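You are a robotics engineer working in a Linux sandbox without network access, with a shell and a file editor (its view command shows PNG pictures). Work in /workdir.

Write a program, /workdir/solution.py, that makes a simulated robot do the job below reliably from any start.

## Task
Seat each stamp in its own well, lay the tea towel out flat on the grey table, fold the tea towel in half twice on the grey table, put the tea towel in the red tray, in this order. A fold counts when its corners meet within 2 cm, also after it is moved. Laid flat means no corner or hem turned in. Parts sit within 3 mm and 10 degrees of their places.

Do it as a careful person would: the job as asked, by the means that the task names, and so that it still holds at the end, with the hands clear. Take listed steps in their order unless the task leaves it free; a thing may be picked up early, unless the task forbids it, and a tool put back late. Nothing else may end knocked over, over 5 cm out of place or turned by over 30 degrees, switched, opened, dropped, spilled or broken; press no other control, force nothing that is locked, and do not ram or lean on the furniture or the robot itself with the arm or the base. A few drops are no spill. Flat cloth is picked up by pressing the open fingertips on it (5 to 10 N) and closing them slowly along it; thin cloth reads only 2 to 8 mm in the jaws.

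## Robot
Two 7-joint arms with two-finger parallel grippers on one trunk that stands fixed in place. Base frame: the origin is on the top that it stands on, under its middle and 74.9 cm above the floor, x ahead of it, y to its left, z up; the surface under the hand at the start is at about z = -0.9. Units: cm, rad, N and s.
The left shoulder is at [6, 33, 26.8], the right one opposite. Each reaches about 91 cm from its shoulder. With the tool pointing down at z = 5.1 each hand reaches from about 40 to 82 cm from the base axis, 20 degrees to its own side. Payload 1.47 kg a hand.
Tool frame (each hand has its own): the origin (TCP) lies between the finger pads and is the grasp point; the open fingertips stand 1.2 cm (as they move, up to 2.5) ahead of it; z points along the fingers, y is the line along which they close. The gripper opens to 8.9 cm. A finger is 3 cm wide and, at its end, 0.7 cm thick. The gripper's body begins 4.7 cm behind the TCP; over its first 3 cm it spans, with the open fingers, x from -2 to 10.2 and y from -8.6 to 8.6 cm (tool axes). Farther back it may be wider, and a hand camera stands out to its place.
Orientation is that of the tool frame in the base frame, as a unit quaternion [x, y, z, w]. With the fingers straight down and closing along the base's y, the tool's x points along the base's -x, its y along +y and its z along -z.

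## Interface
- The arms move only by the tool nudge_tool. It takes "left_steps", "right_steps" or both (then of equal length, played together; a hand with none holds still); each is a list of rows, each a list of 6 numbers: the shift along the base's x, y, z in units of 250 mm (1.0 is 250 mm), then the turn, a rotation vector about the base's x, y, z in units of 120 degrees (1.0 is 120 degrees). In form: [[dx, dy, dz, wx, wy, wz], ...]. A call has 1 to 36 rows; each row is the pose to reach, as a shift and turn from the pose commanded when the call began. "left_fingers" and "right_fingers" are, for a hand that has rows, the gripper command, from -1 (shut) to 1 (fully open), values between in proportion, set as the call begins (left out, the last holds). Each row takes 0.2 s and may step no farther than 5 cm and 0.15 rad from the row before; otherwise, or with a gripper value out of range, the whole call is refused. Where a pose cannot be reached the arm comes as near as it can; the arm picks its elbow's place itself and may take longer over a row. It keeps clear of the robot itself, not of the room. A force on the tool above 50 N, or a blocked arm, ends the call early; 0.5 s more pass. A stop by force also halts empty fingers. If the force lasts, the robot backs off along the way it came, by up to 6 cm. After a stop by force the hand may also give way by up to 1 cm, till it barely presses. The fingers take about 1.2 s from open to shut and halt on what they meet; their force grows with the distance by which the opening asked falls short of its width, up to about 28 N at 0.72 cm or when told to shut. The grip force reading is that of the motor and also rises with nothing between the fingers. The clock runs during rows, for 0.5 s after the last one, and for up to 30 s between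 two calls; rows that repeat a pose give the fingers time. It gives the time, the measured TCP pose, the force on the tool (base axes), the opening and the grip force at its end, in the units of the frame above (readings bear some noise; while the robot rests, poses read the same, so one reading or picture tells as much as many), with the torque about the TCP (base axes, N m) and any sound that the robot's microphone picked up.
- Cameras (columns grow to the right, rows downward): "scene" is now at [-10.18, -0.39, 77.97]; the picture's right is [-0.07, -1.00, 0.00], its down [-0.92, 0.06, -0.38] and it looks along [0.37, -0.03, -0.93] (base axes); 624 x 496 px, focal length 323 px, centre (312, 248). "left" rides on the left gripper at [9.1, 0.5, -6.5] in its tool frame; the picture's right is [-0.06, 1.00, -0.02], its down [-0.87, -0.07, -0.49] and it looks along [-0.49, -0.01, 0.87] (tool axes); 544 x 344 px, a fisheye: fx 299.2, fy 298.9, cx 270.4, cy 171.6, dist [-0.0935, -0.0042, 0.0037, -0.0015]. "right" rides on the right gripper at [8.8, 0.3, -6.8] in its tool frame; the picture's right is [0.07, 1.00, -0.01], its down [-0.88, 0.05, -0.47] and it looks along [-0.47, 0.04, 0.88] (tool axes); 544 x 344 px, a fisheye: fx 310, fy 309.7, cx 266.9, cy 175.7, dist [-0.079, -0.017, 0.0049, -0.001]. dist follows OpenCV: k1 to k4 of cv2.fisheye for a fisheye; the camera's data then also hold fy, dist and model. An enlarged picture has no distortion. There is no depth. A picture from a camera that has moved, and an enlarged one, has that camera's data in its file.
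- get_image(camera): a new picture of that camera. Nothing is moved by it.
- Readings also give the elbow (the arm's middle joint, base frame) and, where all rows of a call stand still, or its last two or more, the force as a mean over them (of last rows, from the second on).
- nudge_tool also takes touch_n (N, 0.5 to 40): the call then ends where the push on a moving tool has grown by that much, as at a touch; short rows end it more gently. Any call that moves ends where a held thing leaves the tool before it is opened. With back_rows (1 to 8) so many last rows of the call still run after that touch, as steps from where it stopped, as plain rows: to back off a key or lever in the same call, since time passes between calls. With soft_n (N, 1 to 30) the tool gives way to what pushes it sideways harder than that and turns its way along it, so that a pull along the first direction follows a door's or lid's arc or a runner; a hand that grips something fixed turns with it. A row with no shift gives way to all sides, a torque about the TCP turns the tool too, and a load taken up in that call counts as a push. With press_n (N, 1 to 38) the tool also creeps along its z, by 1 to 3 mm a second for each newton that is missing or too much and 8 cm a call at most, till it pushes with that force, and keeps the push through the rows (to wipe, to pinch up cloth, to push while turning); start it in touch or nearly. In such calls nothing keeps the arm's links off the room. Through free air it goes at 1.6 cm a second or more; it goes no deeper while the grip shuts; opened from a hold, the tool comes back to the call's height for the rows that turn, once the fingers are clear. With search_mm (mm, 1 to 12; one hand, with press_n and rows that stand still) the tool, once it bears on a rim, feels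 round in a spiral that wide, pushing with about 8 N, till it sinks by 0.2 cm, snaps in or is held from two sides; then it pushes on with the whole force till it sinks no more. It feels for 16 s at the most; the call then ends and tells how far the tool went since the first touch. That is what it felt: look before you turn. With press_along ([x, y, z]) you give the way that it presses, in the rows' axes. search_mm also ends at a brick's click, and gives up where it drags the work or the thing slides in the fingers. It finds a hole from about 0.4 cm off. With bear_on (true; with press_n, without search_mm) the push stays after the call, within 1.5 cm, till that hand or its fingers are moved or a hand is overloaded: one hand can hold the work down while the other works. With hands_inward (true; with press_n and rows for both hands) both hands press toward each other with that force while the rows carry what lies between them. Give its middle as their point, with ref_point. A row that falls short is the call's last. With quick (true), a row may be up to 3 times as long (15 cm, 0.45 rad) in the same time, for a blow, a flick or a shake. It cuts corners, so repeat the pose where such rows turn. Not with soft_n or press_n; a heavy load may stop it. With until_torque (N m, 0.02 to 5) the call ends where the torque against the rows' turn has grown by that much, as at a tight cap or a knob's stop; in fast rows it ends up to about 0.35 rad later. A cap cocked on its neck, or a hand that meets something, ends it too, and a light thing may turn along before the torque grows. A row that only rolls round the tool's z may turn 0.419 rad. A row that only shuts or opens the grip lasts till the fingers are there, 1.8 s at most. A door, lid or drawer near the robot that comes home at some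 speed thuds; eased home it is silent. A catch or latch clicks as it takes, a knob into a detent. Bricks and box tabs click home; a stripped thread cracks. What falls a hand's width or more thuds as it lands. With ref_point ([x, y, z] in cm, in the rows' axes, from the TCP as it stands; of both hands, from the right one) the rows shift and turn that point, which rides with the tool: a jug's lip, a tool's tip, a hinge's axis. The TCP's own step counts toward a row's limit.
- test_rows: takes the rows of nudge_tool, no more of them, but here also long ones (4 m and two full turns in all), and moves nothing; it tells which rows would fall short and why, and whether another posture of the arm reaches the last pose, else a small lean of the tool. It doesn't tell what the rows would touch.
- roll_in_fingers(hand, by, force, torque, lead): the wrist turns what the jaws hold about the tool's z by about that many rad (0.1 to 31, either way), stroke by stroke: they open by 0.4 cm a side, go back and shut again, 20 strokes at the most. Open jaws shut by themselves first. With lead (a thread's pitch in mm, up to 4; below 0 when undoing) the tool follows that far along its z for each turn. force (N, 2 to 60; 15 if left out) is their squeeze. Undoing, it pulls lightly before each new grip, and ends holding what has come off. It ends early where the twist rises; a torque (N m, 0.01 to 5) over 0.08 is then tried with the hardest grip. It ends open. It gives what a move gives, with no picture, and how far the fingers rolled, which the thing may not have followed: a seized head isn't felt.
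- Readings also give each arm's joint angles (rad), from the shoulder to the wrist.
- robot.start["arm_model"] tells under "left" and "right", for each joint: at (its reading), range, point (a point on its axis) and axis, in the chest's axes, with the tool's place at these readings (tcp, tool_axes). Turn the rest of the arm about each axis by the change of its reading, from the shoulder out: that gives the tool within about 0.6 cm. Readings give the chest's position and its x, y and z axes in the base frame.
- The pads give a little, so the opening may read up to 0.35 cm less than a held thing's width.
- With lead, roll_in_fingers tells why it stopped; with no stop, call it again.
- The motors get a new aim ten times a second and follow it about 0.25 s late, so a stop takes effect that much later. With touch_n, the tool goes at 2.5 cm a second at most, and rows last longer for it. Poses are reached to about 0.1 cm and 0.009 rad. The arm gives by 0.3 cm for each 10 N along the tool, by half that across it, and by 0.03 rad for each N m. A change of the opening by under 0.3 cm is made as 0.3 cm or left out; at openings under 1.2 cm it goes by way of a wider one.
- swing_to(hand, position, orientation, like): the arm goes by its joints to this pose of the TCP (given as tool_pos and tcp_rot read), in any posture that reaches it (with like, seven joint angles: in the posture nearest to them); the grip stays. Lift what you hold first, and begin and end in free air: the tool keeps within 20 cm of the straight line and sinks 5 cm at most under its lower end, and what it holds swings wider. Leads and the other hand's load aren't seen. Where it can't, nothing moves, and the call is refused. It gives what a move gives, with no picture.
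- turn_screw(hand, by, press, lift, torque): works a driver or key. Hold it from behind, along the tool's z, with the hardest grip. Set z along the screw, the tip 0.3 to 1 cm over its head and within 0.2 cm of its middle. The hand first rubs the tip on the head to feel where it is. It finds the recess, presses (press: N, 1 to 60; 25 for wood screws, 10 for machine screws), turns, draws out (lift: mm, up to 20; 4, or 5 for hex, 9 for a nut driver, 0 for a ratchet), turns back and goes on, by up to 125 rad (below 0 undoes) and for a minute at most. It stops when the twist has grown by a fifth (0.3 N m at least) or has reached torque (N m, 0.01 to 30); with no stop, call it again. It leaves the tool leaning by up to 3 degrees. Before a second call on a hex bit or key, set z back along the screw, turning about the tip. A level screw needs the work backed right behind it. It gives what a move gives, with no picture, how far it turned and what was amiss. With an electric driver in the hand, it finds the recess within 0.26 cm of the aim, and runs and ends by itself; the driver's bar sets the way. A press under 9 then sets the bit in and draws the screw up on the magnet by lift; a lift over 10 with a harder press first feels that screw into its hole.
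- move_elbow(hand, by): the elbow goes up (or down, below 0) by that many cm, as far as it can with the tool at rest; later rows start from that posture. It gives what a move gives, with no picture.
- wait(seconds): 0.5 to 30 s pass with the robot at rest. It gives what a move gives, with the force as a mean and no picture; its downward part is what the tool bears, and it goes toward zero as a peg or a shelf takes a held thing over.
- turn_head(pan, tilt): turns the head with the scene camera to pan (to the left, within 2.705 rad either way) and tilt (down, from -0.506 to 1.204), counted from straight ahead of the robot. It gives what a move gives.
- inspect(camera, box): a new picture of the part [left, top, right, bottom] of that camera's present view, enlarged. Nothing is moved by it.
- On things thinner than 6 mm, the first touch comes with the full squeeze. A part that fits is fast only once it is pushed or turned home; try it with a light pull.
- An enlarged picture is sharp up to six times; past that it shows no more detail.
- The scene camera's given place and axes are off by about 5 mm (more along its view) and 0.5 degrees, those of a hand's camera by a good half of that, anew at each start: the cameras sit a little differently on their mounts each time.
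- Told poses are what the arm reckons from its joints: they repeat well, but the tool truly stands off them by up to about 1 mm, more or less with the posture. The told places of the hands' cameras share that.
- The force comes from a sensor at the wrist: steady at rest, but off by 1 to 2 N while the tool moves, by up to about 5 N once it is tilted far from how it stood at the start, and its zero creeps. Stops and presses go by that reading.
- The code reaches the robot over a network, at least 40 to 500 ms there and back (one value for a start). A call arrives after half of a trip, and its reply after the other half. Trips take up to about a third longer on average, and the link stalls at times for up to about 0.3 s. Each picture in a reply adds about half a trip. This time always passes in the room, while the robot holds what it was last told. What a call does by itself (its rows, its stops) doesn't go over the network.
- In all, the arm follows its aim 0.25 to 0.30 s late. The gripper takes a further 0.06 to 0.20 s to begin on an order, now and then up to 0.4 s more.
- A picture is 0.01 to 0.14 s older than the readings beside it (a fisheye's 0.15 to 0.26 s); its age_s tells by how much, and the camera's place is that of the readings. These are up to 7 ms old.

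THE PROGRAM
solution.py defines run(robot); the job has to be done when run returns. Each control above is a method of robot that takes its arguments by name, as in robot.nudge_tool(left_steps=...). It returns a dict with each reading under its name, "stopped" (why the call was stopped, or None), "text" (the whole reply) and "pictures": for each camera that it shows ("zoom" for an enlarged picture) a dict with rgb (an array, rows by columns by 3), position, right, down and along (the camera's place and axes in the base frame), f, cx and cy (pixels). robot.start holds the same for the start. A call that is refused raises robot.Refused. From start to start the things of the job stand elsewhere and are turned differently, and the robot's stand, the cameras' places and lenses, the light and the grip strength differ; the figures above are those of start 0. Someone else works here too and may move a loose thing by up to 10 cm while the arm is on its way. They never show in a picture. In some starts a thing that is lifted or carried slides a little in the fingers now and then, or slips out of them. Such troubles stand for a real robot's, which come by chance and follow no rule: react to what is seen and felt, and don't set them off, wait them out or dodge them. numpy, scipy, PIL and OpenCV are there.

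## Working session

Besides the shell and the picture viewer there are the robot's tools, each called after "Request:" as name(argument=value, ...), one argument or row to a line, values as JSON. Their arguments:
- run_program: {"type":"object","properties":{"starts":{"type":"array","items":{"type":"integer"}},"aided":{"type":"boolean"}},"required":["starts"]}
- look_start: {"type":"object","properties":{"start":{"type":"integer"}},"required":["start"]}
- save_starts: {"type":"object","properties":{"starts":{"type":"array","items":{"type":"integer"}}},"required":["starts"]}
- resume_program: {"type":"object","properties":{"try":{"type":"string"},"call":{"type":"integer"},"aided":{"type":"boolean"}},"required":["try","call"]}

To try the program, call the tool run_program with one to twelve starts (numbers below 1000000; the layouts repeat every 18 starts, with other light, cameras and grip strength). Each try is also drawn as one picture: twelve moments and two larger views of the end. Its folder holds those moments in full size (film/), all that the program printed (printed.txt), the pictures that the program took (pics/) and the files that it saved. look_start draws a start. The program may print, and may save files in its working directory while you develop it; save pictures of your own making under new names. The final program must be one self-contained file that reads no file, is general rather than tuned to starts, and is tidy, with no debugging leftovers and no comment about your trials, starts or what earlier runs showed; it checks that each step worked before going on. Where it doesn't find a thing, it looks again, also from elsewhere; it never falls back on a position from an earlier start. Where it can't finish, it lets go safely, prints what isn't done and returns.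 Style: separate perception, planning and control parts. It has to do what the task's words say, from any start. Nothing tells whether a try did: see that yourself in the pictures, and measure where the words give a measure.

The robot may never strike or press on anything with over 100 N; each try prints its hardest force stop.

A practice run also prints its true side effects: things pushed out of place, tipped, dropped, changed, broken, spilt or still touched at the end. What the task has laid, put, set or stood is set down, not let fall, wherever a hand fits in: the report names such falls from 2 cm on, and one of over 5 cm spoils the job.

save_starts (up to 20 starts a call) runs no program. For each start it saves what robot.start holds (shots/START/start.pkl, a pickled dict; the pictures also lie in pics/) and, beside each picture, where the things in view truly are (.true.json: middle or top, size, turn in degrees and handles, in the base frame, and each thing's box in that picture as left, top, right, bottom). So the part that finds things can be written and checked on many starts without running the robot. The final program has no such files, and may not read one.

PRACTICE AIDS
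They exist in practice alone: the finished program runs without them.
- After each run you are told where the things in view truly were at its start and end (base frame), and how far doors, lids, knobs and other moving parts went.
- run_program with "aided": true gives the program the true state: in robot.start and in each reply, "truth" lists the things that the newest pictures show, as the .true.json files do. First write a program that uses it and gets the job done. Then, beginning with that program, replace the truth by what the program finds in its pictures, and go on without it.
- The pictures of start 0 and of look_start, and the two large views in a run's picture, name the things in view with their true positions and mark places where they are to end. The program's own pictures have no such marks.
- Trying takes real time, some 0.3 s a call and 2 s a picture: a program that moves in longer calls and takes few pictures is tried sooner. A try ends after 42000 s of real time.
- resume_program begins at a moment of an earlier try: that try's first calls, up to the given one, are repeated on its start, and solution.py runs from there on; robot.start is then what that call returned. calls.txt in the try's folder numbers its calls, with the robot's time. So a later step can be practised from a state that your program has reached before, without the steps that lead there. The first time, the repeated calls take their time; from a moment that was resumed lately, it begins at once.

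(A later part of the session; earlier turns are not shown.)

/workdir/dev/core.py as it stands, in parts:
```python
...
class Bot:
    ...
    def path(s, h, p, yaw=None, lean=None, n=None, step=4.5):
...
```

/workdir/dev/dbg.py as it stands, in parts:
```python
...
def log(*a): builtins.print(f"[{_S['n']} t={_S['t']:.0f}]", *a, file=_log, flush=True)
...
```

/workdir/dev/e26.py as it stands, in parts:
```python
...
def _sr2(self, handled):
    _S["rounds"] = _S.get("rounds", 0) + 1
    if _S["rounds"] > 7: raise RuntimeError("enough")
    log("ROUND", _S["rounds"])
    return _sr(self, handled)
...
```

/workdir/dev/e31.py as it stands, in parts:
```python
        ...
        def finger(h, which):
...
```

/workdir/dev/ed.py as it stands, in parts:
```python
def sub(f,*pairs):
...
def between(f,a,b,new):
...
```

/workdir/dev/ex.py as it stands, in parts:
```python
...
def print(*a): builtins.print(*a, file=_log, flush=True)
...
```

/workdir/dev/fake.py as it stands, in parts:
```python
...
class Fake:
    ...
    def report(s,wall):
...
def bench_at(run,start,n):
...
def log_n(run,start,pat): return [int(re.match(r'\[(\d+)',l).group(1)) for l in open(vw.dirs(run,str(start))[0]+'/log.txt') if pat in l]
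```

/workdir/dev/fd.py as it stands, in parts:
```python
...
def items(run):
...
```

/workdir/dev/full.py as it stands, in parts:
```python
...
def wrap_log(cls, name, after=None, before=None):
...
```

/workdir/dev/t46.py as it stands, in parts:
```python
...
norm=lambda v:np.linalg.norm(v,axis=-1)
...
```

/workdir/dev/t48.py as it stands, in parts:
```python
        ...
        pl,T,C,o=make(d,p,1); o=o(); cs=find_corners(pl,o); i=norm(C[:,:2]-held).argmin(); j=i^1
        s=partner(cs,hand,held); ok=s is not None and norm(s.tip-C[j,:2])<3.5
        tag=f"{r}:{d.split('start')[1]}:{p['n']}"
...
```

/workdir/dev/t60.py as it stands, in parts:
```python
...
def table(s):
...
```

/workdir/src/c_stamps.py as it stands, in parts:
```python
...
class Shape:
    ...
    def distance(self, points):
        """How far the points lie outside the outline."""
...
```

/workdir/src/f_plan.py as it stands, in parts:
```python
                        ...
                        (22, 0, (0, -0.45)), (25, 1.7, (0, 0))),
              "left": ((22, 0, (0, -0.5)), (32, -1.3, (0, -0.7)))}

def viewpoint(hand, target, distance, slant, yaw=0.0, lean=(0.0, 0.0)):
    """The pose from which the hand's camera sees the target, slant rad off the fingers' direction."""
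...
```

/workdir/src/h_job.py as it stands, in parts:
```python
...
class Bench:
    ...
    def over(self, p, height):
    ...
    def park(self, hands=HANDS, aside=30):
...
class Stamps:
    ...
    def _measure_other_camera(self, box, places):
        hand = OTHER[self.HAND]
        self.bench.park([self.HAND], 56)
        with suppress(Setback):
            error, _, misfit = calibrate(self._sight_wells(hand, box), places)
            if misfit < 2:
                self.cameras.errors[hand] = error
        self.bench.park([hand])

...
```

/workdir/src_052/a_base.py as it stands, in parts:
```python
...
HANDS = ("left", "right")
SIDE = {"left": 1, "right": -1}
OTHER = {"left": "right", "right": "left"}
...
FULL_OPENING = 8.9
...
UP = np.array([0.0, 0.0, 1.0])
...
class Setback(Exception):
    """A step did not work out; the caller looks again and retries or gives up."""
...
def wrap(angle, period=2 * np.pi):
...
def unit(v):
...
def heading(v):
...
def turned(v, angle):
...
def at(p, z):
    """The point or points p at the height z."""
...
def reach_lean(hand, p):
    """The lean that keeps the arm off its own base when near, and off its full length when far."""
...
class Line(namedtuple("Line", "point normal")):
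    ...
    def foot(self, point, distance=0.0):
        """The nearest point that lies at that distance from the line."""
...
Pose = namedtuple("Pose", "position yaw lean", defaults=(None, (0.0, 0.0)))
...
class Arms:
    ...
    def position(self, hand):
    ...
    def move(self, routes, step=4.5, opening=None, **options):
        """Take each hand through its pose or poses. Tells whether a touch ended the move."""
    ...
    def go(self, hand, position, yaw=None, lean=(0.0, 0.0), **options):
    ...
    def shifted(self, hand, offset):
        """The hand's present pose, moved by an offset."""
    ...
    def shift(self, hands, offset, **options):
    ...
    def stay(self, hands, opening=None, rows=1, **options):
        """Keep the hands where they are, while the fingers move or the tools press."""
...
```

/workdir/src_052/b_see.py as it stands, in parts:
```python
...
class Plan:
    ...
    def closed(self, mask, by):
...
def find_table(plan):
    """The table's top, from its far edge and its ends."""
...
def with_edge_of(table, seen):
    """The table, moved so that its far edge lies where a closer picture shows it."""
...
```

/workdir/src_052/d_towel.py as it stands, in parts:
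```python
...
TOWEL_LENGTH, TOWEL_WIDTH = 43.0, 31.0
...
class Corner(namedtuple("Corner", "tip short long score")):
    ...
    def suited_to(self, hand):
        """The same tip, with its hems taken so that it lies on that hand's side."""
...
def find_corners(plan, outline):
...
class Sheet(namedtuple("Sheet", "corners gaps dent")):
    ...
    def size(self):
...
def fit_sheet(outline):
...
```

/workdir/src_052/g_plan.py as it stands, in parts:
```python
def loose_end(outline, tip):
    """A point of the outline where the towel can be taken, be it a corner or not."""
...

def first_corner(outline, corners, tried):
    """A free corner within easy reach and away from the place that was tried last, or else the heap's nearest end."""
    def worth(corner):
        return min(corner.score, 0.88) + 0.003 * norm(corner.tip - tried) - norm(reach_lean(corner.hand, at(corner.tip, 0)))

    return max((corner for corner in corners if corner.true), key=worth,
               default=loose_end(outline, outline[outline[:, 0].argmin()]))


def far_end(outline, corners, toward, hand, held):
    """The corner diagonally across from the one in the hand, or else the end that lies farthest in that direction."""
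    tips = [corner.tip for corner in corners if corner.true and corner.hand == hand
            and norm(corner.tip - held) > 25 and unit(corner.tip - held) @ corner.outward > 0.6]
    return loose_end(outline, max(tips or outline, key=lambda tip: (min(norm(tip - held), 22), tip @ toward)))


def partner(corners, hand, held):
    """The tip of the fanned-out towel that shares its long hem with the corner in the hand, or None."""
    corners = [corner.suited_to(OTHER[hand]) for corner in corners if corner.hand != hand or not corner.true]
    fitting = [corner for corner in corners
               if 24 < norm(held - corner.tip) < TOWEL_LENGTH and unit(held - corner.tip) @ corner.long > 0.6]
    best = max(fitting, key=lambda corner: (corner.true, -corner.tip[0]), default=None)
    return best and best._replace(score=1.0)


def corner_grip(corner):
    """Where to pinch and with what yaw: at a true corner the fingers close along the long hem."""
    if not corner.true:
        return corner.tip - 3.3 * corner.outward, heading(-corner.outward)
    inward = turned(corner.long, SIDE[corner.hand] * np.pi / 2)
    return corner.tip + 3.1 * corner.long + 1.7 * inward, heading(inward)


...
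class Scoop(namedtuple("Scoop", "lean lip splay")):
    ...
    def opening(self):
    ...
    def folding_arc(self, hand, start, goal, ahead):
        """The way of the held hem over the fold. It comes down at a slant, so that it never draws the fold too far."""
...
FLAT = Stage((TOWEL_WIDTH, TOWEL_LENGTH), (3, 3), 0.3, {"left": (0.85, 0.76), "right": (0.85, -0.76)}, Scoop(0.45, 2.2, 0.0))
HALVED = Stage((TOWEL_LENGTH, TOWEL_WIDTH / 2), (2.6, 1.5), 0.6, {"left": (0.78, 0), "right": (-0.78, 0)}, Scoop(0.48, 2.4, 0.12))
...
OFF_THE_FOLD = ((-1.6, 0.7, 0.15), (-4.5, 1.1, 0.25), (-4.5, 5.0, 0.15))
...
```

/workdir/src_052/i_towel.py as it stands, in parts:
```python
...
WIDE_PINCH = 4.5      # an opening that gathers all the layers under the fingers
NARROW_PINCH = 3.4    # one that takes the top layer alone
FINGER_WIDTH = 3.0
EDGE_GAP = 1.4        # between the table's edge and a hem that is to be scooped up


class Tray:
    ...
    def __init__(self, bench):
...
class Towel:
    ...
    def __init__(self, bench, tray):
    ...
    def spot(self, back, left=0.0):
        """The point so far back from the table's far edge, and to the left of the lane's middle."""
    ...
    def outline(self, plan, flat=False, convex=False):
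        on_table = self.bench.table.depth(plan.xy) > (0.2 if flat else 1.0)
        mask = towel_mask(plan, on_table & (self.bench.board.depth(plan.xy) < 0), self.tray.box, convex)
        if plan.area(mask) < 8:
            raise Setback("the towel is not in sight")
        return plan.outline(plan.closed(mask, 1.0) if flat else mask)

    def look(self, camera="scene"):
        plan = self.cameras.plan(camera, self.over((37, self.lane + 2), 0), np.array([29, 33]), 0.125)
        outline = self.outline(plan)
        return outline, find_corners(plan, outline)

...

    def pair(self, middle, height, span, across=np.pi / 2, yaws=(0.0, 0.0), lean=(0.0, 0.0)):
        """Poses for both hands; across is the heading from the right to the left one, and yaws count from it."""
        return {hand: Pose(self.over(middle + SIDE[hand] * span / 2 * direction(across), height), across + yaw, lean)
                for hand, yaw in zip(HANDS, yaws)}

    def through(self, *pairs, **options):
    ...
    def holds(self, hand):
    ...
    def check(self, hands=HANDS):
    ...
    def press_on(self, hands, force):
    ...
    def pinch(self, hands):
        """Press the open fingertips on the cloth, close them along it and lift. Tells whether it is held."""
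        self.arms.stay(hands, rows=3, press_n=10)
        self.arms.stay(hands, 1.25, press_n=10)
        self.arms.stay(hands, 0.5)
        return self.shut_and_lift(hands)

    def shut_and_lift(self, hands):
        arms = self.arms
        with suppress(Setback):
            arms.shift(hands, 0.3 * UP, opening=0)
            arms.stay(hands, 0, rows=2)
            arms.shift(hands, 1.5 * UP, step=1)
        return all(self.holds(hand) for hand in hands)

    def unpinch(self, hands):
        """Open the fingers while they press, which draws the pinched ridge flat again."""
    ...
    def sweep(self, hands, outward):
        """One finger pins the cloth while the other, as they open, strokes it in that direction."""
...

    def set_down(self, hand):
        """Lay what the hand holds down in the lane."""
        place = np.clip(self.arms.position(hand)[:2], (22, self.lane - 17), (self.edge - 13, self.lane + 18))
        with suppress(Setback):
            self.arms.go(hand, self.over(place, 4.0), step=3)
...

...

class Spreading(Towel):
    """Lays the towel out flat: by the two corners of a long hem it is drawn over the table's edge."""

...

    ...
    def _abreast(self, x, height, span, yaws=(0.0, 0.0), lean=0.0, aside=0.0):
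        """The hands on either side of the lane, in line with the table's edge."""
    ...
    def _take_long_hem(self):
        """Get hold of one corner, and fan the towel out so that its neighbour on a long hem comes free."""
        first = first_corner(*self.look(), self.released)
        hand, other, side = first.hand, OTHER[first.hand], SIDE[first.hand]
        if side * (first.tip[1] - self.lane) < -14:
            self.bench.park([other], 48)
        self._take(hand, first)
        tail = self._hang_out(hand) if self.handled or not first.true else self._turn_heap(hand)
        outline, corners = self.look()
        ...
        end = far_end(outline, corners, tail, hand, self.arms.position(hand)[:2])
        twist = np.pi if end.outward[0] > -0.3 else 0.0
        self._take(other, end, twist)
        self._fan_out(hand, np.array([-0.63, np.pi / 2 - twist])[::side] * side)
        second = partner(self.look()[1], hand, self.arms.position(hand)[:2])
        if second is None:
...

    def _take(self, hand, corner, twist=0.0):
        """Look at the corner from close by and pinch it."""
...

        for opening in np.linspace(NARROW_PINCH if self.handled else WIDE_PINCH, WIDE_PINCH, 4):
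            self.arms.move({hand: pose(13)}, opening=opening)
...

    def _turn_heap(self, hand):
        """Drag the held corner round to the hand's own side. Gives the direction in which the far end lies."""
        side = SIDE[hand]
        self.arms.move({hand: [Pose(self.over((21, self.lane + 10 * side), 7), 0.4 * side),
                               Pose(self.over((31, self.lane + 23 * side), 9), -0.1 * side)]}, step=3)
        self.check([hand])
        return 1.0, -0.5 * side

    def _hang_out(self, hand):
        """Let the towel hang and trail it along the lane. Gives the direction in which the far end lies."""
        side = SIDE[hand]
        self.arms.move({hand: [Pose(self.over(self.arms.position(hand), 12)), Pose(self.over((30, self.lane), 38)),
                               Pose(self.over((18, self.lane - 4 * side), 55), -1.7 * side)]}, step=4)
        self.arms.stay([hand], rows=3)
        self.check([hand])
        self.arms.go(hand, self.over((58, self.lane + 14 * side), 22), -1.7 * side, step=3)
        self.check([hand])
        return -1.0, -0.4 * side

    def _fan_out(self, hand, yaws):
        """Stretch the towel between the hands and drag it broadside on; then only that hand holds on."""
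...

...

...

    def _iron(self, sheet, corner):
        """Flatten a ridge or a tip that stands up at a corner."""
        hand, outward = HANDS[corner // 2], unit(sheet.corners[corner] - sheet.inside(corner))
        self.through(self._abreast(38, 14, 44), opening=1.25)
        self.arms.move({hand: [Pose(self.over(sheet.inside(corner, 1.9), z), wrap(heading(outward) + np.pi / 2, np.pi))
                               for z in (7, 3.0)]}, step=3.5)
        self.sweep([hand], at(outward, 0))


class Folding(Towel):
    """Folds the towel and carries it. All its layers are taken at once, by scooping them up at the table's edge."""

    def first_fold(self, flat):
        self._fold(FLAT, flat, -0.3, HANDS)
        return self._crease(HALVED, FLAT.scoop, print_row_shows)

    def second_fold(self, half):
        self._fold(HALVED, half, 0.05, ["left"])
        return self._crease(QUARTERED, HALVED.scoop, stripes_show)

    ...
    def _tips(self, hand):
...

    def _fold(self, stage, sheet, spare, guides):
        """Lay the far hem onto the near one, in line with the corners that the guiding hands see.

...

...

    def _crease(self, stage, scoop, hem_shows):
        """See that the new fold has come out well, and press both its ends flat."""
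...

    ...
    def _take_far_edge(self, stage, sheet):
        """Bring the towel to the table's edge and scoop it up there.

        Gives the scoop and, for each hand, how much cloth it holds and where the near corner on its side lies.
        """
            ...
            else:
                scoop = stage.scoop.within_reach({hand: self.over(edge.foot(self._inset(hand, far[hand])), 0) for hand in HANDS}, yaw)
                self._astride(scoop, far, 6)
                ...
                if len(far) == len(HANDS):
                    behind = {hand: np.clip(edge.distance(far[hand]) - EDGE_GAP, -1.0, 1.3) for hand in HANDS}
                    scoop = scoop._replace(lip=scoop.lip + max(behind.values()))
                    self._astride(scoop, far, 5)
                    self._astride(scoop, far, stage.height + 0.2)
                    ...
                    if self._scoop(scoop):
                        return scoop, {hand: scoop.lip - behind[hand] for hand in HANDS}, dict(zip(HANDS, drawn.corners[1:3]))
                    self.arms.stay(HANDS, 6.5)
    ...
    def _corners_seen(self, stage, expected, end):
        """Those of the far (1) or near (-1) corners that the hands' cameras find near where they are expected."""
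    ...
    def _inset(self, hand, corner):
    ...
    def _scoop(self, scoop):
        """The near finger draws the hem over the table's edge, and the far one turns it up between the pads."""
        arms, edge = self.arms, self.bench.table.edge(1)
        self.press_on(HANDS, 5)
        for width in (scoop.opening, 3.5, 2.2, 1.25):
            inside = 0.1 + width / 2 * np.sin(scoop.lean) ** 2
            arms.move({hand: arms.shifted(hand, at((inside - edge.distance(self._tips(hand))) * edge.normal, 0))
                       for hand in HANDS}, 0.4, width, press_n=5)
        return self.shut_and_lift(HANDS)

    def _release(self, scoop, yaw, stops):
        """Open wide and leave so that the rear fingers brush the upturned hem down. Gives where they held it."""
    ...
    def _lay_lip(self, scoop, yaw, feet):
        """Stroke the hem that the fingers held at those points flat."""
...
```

```bash
cd /workdir && cat > /tmp/p.py <<'E'
import sys; sys.path.insert(0,'dev')
from ed import *
sub('src/f_plan.py','((22, 0, (0, -0.5)), (32, -1.3, (0, -0.7)))','((22, 0, (0, -0.42)), (32, -1.3, (0, -0.58)))')
sub('src/h_job.py','self.bench.park([self.HAND], 56)','self.bench.park([self.HAND], 52)')
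f='src/i_towel.py'
# B
sub(f,'''        """The near finger draws the hem over the table's edge, and the far one turns it up between the pads."""
        arms, edge = self.arms, self.bench.table.edge(1)
        self.press_on(HANDS, 5)
        for width in (scoop.opening, 3.5, 2.2, 1.25):
            inside = 0.1 + width / 2 * np.sin(scoop.lean) ** 2
''','''        """The near finger draws the hem over the table's edge, and the far one turns it up between the pads.

        The far one keeps close to the edge, so that no layer can sag into the gap.
        """
        arms, edge = self.arms, self.bench.table.edge(1)
        self.press_on(HANDS, 5)
        for width, gap in zip(np.linspace(scoop.opening, 1.25, 6)[1:], (0.4, 0.35, 0.3, 0.25, 0.1)):
            inside = width / 2 * np.cos(scoop.lean) - gap
''',
'edge.foot(self._inset(hand, far[hand])), 0)','edge.foot(self._inset(hand, far[hand]), 0.35), 0)')
# C
between(f,'    def _fold(self, stage, sheet, spare, guides):','    def _crease(','''    def _fold(self, stage, sheet, guides):
        """Lay the far hem onto the near one, in line with the corners that the guiding hands see.

        The hem is carried taut, or its middle would droop backward, and is eased just before it lands.
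        """
        def swing(part, ease):
            ways = {hand: turned(self._inset(hand, near[hand]) - starts[hand][:2], -yaw) for hand in HANDS}
            aside = np.mean([ways[hand][1] for hand in guides])
            feet = {hand: starts[hand] + at(turned((ways[hand][0] + HEM_REACH, aside - SIDE[hand] * ease), yaw), 0)
                    for hand in HANDS}
            arms.move({hand: scoop.folding_arc(hand, starts[hand], feet[hand], yaw)[part] for hand in HANDS}, step=2)
            self.check()

        scoop, near = self._take_far_edge(stage, sheet)
        arms, yaw, give = self.arms, self.bench.table.yaw, 0.006 * stage.size[1]
        arms.move({hand: arms.shifted(hand, at(turned((0, 5 * give * SIDE[hand]), yaw), 0)) for hand in HANDS},
                  step=0.1, touch_n=1.8)
        starts = {hand: self.over(self._tips(hand), 0.5 + 1.7 * stage.height) for hand in HANDS}
        for part in (slice(8), slice(8, 11)):
            swing(part, give)
            near.update(self._corners_seen(stage, near, -1))
        swing(slice(11, None), 1.6 * give)
        self._lay_lip(scoop, yaw, self._release(scoop, yaw, OFF_THE_FOLD))

''')
sub(f,'self._fold(FLAT, flat, -0.3, HANDS)','self._fold(FLAT, flat, HANDS)','self._fold(HALVED, half, 0.05, ["left"])','self._fold(HALVED, half, ["left"])',
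'''EDGE_GAP = 1.4        # between the table's edge and a hem that is to be scooped up
''','''EDGE_GAP = 1.4        # between the table's edge and a hem that is to be scooped up
HEM_REACH = 2.7       # let go, a scooped hem comes to lie so far beyond the fingertips
''',
'''        Gives the scoop and, for each hand, how much cloth it holds and where the near corner on its side lies.''',
'''        Gives the scoop and, for each hand, where the near corner on its side then lies.''',
'''                    behind = {hand: np.clip(edge.distance(far[hand]) - EDGE_GAP, -1.0, 1.3) for hand in HANDS}
                    scoop = scoop._replace(lip=scoop.lip + max(behind.values()))
''','''                    behind = np.clip(edge.distance(list(far.values())) - EDGE_GAP, -1.0, 1.3)
                    scoop = scoop._replace(lip=scoop.lip + behind.mean())
''',
'return scoop, {hand: scoop.lip - behind[hand] for hand in HANDS}, dict(zip(HANDS, drawn.corners[1:3]))','return scoop, dict(zip(HANDS, drawn.corners[1:3]))')
# D
sub(f,'self.arms.stay(hands, 0.5)','self.arms.stay(hands, 0.65)',
'''        return all(self.holds(hand) for hand in hands)

    def unpinch''','''        return all(self.holds(hand) and arms.opening(hand) > 0.14 for hand in hands)

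    def unpinch''',
'self._take(hand, first)','self._take(hand, first, NARROW_PINCH if self.handled and first.true else WIDE_PINCH)',
'self._take(other, end, twist)','self._take(other, end, twist=twist)',
'def _take(self, hand, corner, twist=0.0):','def _take(self, hand, corner, narrowest=WIDE_PINCH, twist=0.0):',
'np.linspace(NARROW_PINCH if self.handled else WIDE_PINCH, WIDE_PINCH, 4)','np.linspace(narrowest, WIDE_PINCH + 0.9, 4)')
# E
between(f,'    def look(self, camera="scene"):','    def pair(','''    def look(self, plan=None):
        """The towel's outline and its corners, in that plan or else as the head sees them."""
        plan = plan or self.cameras.plan("scene", self.over((37, self.lane + 2), 0), np.array([29, 33]), 0.125)
        outline = self.outline(plan)
        return outline, find_corners(plan, outline)

    def from_above(self):
        self.bench.park()
        above = viewpoint("right", self.over(self.spot(21), 0), 52, 0.36, 0.0, (0.36, 0))
        self.arms.move({"right": above}, opening=FULL_OPENING)
        return self.cameras.plan("right", self.over(self.spot(21), 0.3), np.array([27, 28]), 0.1)

    def measure(self):
        """See the flat or folded towel and the table's edge."""
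        self.plan = self.from_above()
        self.bench.table = with_edge_of(self.bench.table, find_table(self.plan))
        return fit_sheet(self.outline(self.plan, flat=True, convex=True))

''')
sub(f,'plan.outline(plan.closed(mask, 1.0) if flat else mask)','plan.outline(plan.closed(mask, 1.0 if flat else 0.6))')
between(f,'    def set_down(self, hand):','class Spreading(','''    def hang(self, hand):
        """Raise the hand until the towel hangs free over the near end of the lane."""
        arms, side = self.arms, SIDE[hand]
        rise = self.over(arms.position(hand), max(12.0, arms.position(hand)[2]))
        arms.move({hand: [Pose(rise), Pose(self.over((30, self.lane), 38)),
                          Pose(self.over((18, self.lane - 4 * side), 55), -1.7 * side)]}, step=4)
        arms.stay([hand], rows=3)
        self.check([hand])

    def set_down(self, hand):
        """Trail what the hand holds along the lane, so that its lowest corner comes to lie free."""
        arms, side = self.arms, SIDE[hand]
        with suppress(Setback):
            self.hang(hand)
            end = Pose(self.over((self.edge - 6, self.lane + 21 * side), 4.0))
            arms.move({hand: [arms.shifted(hand, -8 * UP), end]}, step=3)
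        with suppress(Setback):
            self.check([hand])
            place = np.clip(arms.position(hand)[:2], (22, self.lane - 21), (self.edge - 6, self.lane + 21))
            arms.go(hand, self.over(place, 4.0), step=3)
            self.unpinch([hand])

    def let_go(self):
        """Put down whatever is held and park the hands. Of two that hold on, the first opens where it is."""
        arms = self.arms
        for hand in sorted(HANDS, key=lambda hand: (self.holds(hand), arms.position(hand)[0])):
            if self.holds(hand) and not self.holds(OTHER[hand]):
                self.set_down(hand)
            with suppress(Setback):
                arms.stay([hand], max(4.5, arms.opening(hand)))
                arms.shift([hand], max(0.0, 14 - arms.position(hand)[2]) * UP, step=3)
                self.bench.park([hand], 36)


''')
between(f,'        first = first_corner(*self.look(), self.released)','        hand, other, side','''        first = first_corner(*self.look(), self.released)
        if not first.true:
            first = first_corner(*self.look(self.from_above()), self.released)
            self.bench.park()
''')
between(f,'        tail = self._hang_out(hand)','        twist = np.pi','''        tail, least = self._hang_out(hand) if self.handled or not first.true else self._turn_heap(hand)
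        end = far_end(*self.look(), tail, hand, self.arms.position(hand)[:2])
        if norm(end.tip - self.arms.position(hand)[:2]) < least:
            raise Setback("the towel is still bunched up")
''')
sub(f,'partner(self.look()[1], hand,','partner(*self.look(), hand,')
between(f,'    def _turn_heap(self, hand):','    def _fan_out(','''    def _turn_heap(self, hand):
        """Drag the held corner round to the hand's own side. Gives the far end's direction and least distance."""
        side = SIDE[hand]
        self.arms.move({hand: [Pose(self.over((21, self.lane + 10 * side), 7), 0.4 * side),
                               Pose(self.over((31, self.lane + 23 * side), 9), -0.1 * side)]}, step=3)
        self.check([hand])
        return (1.0, -0.5 * side), 16

    def _hang_out(self, hand):
        """Let the towel hang and trail it along the lane. Gives the same."""
        side = SIDE[hand]
        self.hang(hand)
        self.arms.go(hand, self.over((58, self.lane + 14 * side), 22), -1.7 * side, step=3)
        self.check([hand])
        return (-1.0, -0.4 * side), 27

''')
# F
between(f,'    def _iron(self, sheet, corner):','class Folding(','''    def _iron(self, sheet, corner):
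        """Flatten a ridge or a tip that stands up at a corner. The hand leans a little onto its inner finger."""
        hand, outward, lean = HANDS[corner // 2], unit(sheet.corners[corner] - sheet.inside(corner)), 0.025
        place, yaw = sheet.inside(corner, 1.9), wrap(heading(outward) + np.pi / 2, np.pi)
        self.through(self._abreast(38, 14, 44), opening=1.25)
        self.arms.move({hand: [Pose(self.over(place, z), yaw, lean * outward) for z in (7, 3.0)]}, step=3.5)
        self.sweep([hand], at(outward, lean))


''')
f='src/g_plan.py'
between(f,'def first_corner(','def far_end(','''def first_corner(outline, corners, tried):
    """The corner to begin with, or else the heap's nearest end.

    Best is one whose short hem lies free, within easy reach and away from the place that was tried last.
    """
    def worth(corner):
        hem = corner.tip + np.outer(np.arange(4, 25, 4), corner.short)
        free = norm(outline - hem[:, None]).min(1).max() < 3
        far = norm(reach_lean(corner.hand, at(corner.tip, 0)))
        return min(corner.score, 0.88) + 0.08 * free + 0.003 * norm(corner.tip - tried) - far

    return max((corner for corner in corners if corner.true), key=worth,
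               default=loose_end(outline, outline[outline[:, 0].argmin()]))


''')
between(f,'def partner(','def corner_grip(','''def partner(outline, corners, hand, held):
    """The tip of the fanned-out towel that shares its long hem with the corner in the hand, or None."""
    def fits(corner, least=24):
        way = held - corner.tip
        return least < norm(way) < TOWEL_LENGTH and way[0] > 8 and unit(way) @ corner.long > 0.6

    other = OTHER[hand]
    corners = [corner.suited_to(other) for corner in corners if corner.hand == other or not corner.true]
    outermost = loose_end(outline, outline[np.argmin(outline @ (2, SIDE[hand]))]).suited_to(other)
    best = max(filter(fits, corners), key=lambda corner: (corner.true, -corner.tip[0]),
               default=outermost if fits(outermost, 28) else None)
    return best and best._replace(score=1.0)


''')
E
python3 /tmp/p.py && sed -i 's/s=partner(cs,hand,held)/s=partner(o,cs,hand,held)/' dev/t48.py && python3 dev/t48.py 41 48 52 | cut -c1-200 && python3 dev/t45.py "(1,)" look,take && python3 dev/t46.py src 8
```

```text
ok ok ok ok ok ok ok ok ok ok ok ok ok ok ok ok ok 48:1021:426 r held off 3.9 true [63.  18.1 -0.6] chosen None
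48:1021:511 r held off 1.6 true [54.  12.7 -0.2] chosen None
48:1021:598 l held off 2.1 true [ 61.1 -16.3  -0.6] chosen [ 47.7 -11.2]
ok ok ok ok 48:1056:451 l held off 1.9 true [39.9 -0.3 -0.4] chosen [37.5 -3.5]
ok ok ok ok ok ok ok 52:1011:480 l held off 2.8 true [ 54.3 -13.9  -0.1] chosen [ 39.6 -10.2]
52:1011:621 l held off 6.5 true [ 58.7 -14.2  -0.1] chosen [27.6 -8.2]
ok ok ok ok ok ok 52:1013:523 r held off 1.3 true [58.6 15.9 -1.1] chosen [40.4 18.9]
52:1013:663 l held off 7.4 true [40.3  1.9 -0.6] chosen None
ok ok 52:1014:649 l held off 1.7 true [ 58.7 -13.7   0. ] chosen [47.3 -9.9]
ok ok ok ok 52:1021:606 l held off 2.9 true [ 48.7 -12.1  -0.6] chosen [ 46.2 -16.6]
52:1021:693 r held off 2.6 true [51.8 11.6  0.8] chosen None
52:1021:756 l held off 1.6 true [39.6 -0.6 -0.6] chosen [37.5 13.9]
ok ok ok ok ok 52:1049:750 r held off 4.2 true [55.7 15.  -0.8] chosen [39.7  7.3]
ok ok ok ok 52:1059:241 l held off 3.2 true [37.6  6.9 -0.7] chosen None
ok ok ok 52:1096:725 r held off 4.3 true [53.8 23.9  0.8] chosen [38.   3.4]
258
look 1 131 >0.35: 4 >0.9: 4 none 0 gained 7 39:41:577=2.0 48:1049:389=1.0 48:1004:218=1.0 39:41:779=1.0
take 1 127 >0.35: 5 >0.9: 5 none 4 gained 0 48:1035:289=9.0 48:1035:265=9.0 48:1035:241=9.0 48:1035:217=9.0 48:1049:468=1.0
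```

```bash
cd /workdir && sed -i 's/self.bench.park(\[hand\], 36)/self.bench.park([hand])/' src/i_towel.py && cat >> dev/full.py <<'E'
wrap_log(Stamps, "_measure_other_camera", lambda s, r, *a: log("CAMS", {k: v.round(3).tolist() for k, v in s.cameras.errors.items()}))
E
sed -i 's/if _S\["rounds"\] > 7/if _S["rounds"] > 5/' dev/e26.py; echo "MODES = {}" > dev/nomodes.py; sh dev/b.sh dev/full.py dev/nomodes.py dev/e26.py; cp -r src src_060
cat > /tmp/t.py <<'E'
import sys; sys.path.insert(0,'dev')
from fake import *
for s in (1002,1010,1013,1021,1035,1096):
  for pat in ('SPAN','PINCH','FEET'):
    for n in log_n(52,s,pat)[:3]:
      b=bench_at(52,s,n); a=b.arms
      t=Folding(b,None); held=[h for h in HANDS if t.holds(h)]
      msgs=[]
      def sb(self,*x): Exception.__init__(self,*x); msgs.append(x)
      Setback.__init__=sb
      t.let_go(); r=a.robot.report(a.wall)
      if msgs or s==1002: print(s,pat,n,held,r,msgs)
E
python3 /tmp/t.py
```

```text
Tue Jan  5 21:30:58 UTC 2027
1002 SPAN 237 ['left', 'right'] l wall 21.6 q4 2.14..2.26 q6 1.12 q7 0.80 err 0.0 | r wall 13.5 q4 1.10..2.32 q6 0.61 q7 2.38 err 0.0 []
1002 SPAN 259 ['left', 'right'] l wall 23.9 q4 1.77..2.26 q6 1.13 q7 0.84 err 0.0 | r wall 18.4 q4 1.10..2.32 q6 0.61 q7 1.46 err 0.0 []
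1002 PINCH 221 ['left'] l wall 23.7 q4 1.10..2.43 q6 0.58 q7 1.98 err 0.0 | r wall 22.9 q4 2.26..2.27 q6 1.11 q7 0.67 err 0.0 []
1002 PINCH 234 ['left', 'right'] l wall 17.3 q4 2.26..2.92 q6 0.68 q7 0.79 err 0.0 | r wall 19.3 q4 1.10..2.32 q6 0.61 q7 1.59 err 0.0 []
1002 PINCH 256 ['left', 'right'] l wall 23.3 q4 1.10..2.32 q6 0.68 q7 1.81 err 0.0 | r wall 22.4 q4 2.26..2.36 q6 0.55 q7 1.52 err 0.0 []
1002 FEET 356 ['left', 'right'] l wall 18.1 q4 2.26..2.86 q6 0.39 q7 1.06 err 0.0 | r wall 13.7 q4 1.10..2.84 q6 0.52 q7 1.39 err 0.0 []
1002 FEET 431 ['left', 'right'] l wall 13.9 q4 1.10..2.87 q6 0.58 q7 2.40 err 0.0 | r wall 14.7 q4 2.26..2.89 q6 0.28 q7 2.33 err 0.0 []
1002 FEET 520 ['left', 'right'] l wall 23.4 q4 2.06..2.26 q6 0.92 q7 1.46 err 0.0 | r wall 23.0 q4 0.97..2.26 q6 1.10 q7 2.30 err 0.0 [('the hands would meet',), ('the hands would meet',)]
1035 FEET 751 ['left', 'right'] l wall 25.3 q4 2.06..2.26 q6 0.92 q7 1.47 err 0.0 | r wall 24.8 q4 0.95..2.26 q6 1.10 q7 2.32 err 0.0 [('the hands would meet',), ('the hands would meet',)]
```

```bash
cd /workdir && python3 - <<'E'
import sys; sys.path.insert(0,'dev')
from ed import *
sub('src/i_towel.py','''                self.bench.park([hand])


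class Spreading''','''                self.bench.park([hand], 48)


class Spreading''')
E
python3 /tmp/t.py | grep meet; sh dev/b.sh dev/full.py dev/nomodes.py dev/e26.py; rm -r src_060; cp -r src src_060
```

```text
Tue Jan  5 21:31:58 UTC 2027
```

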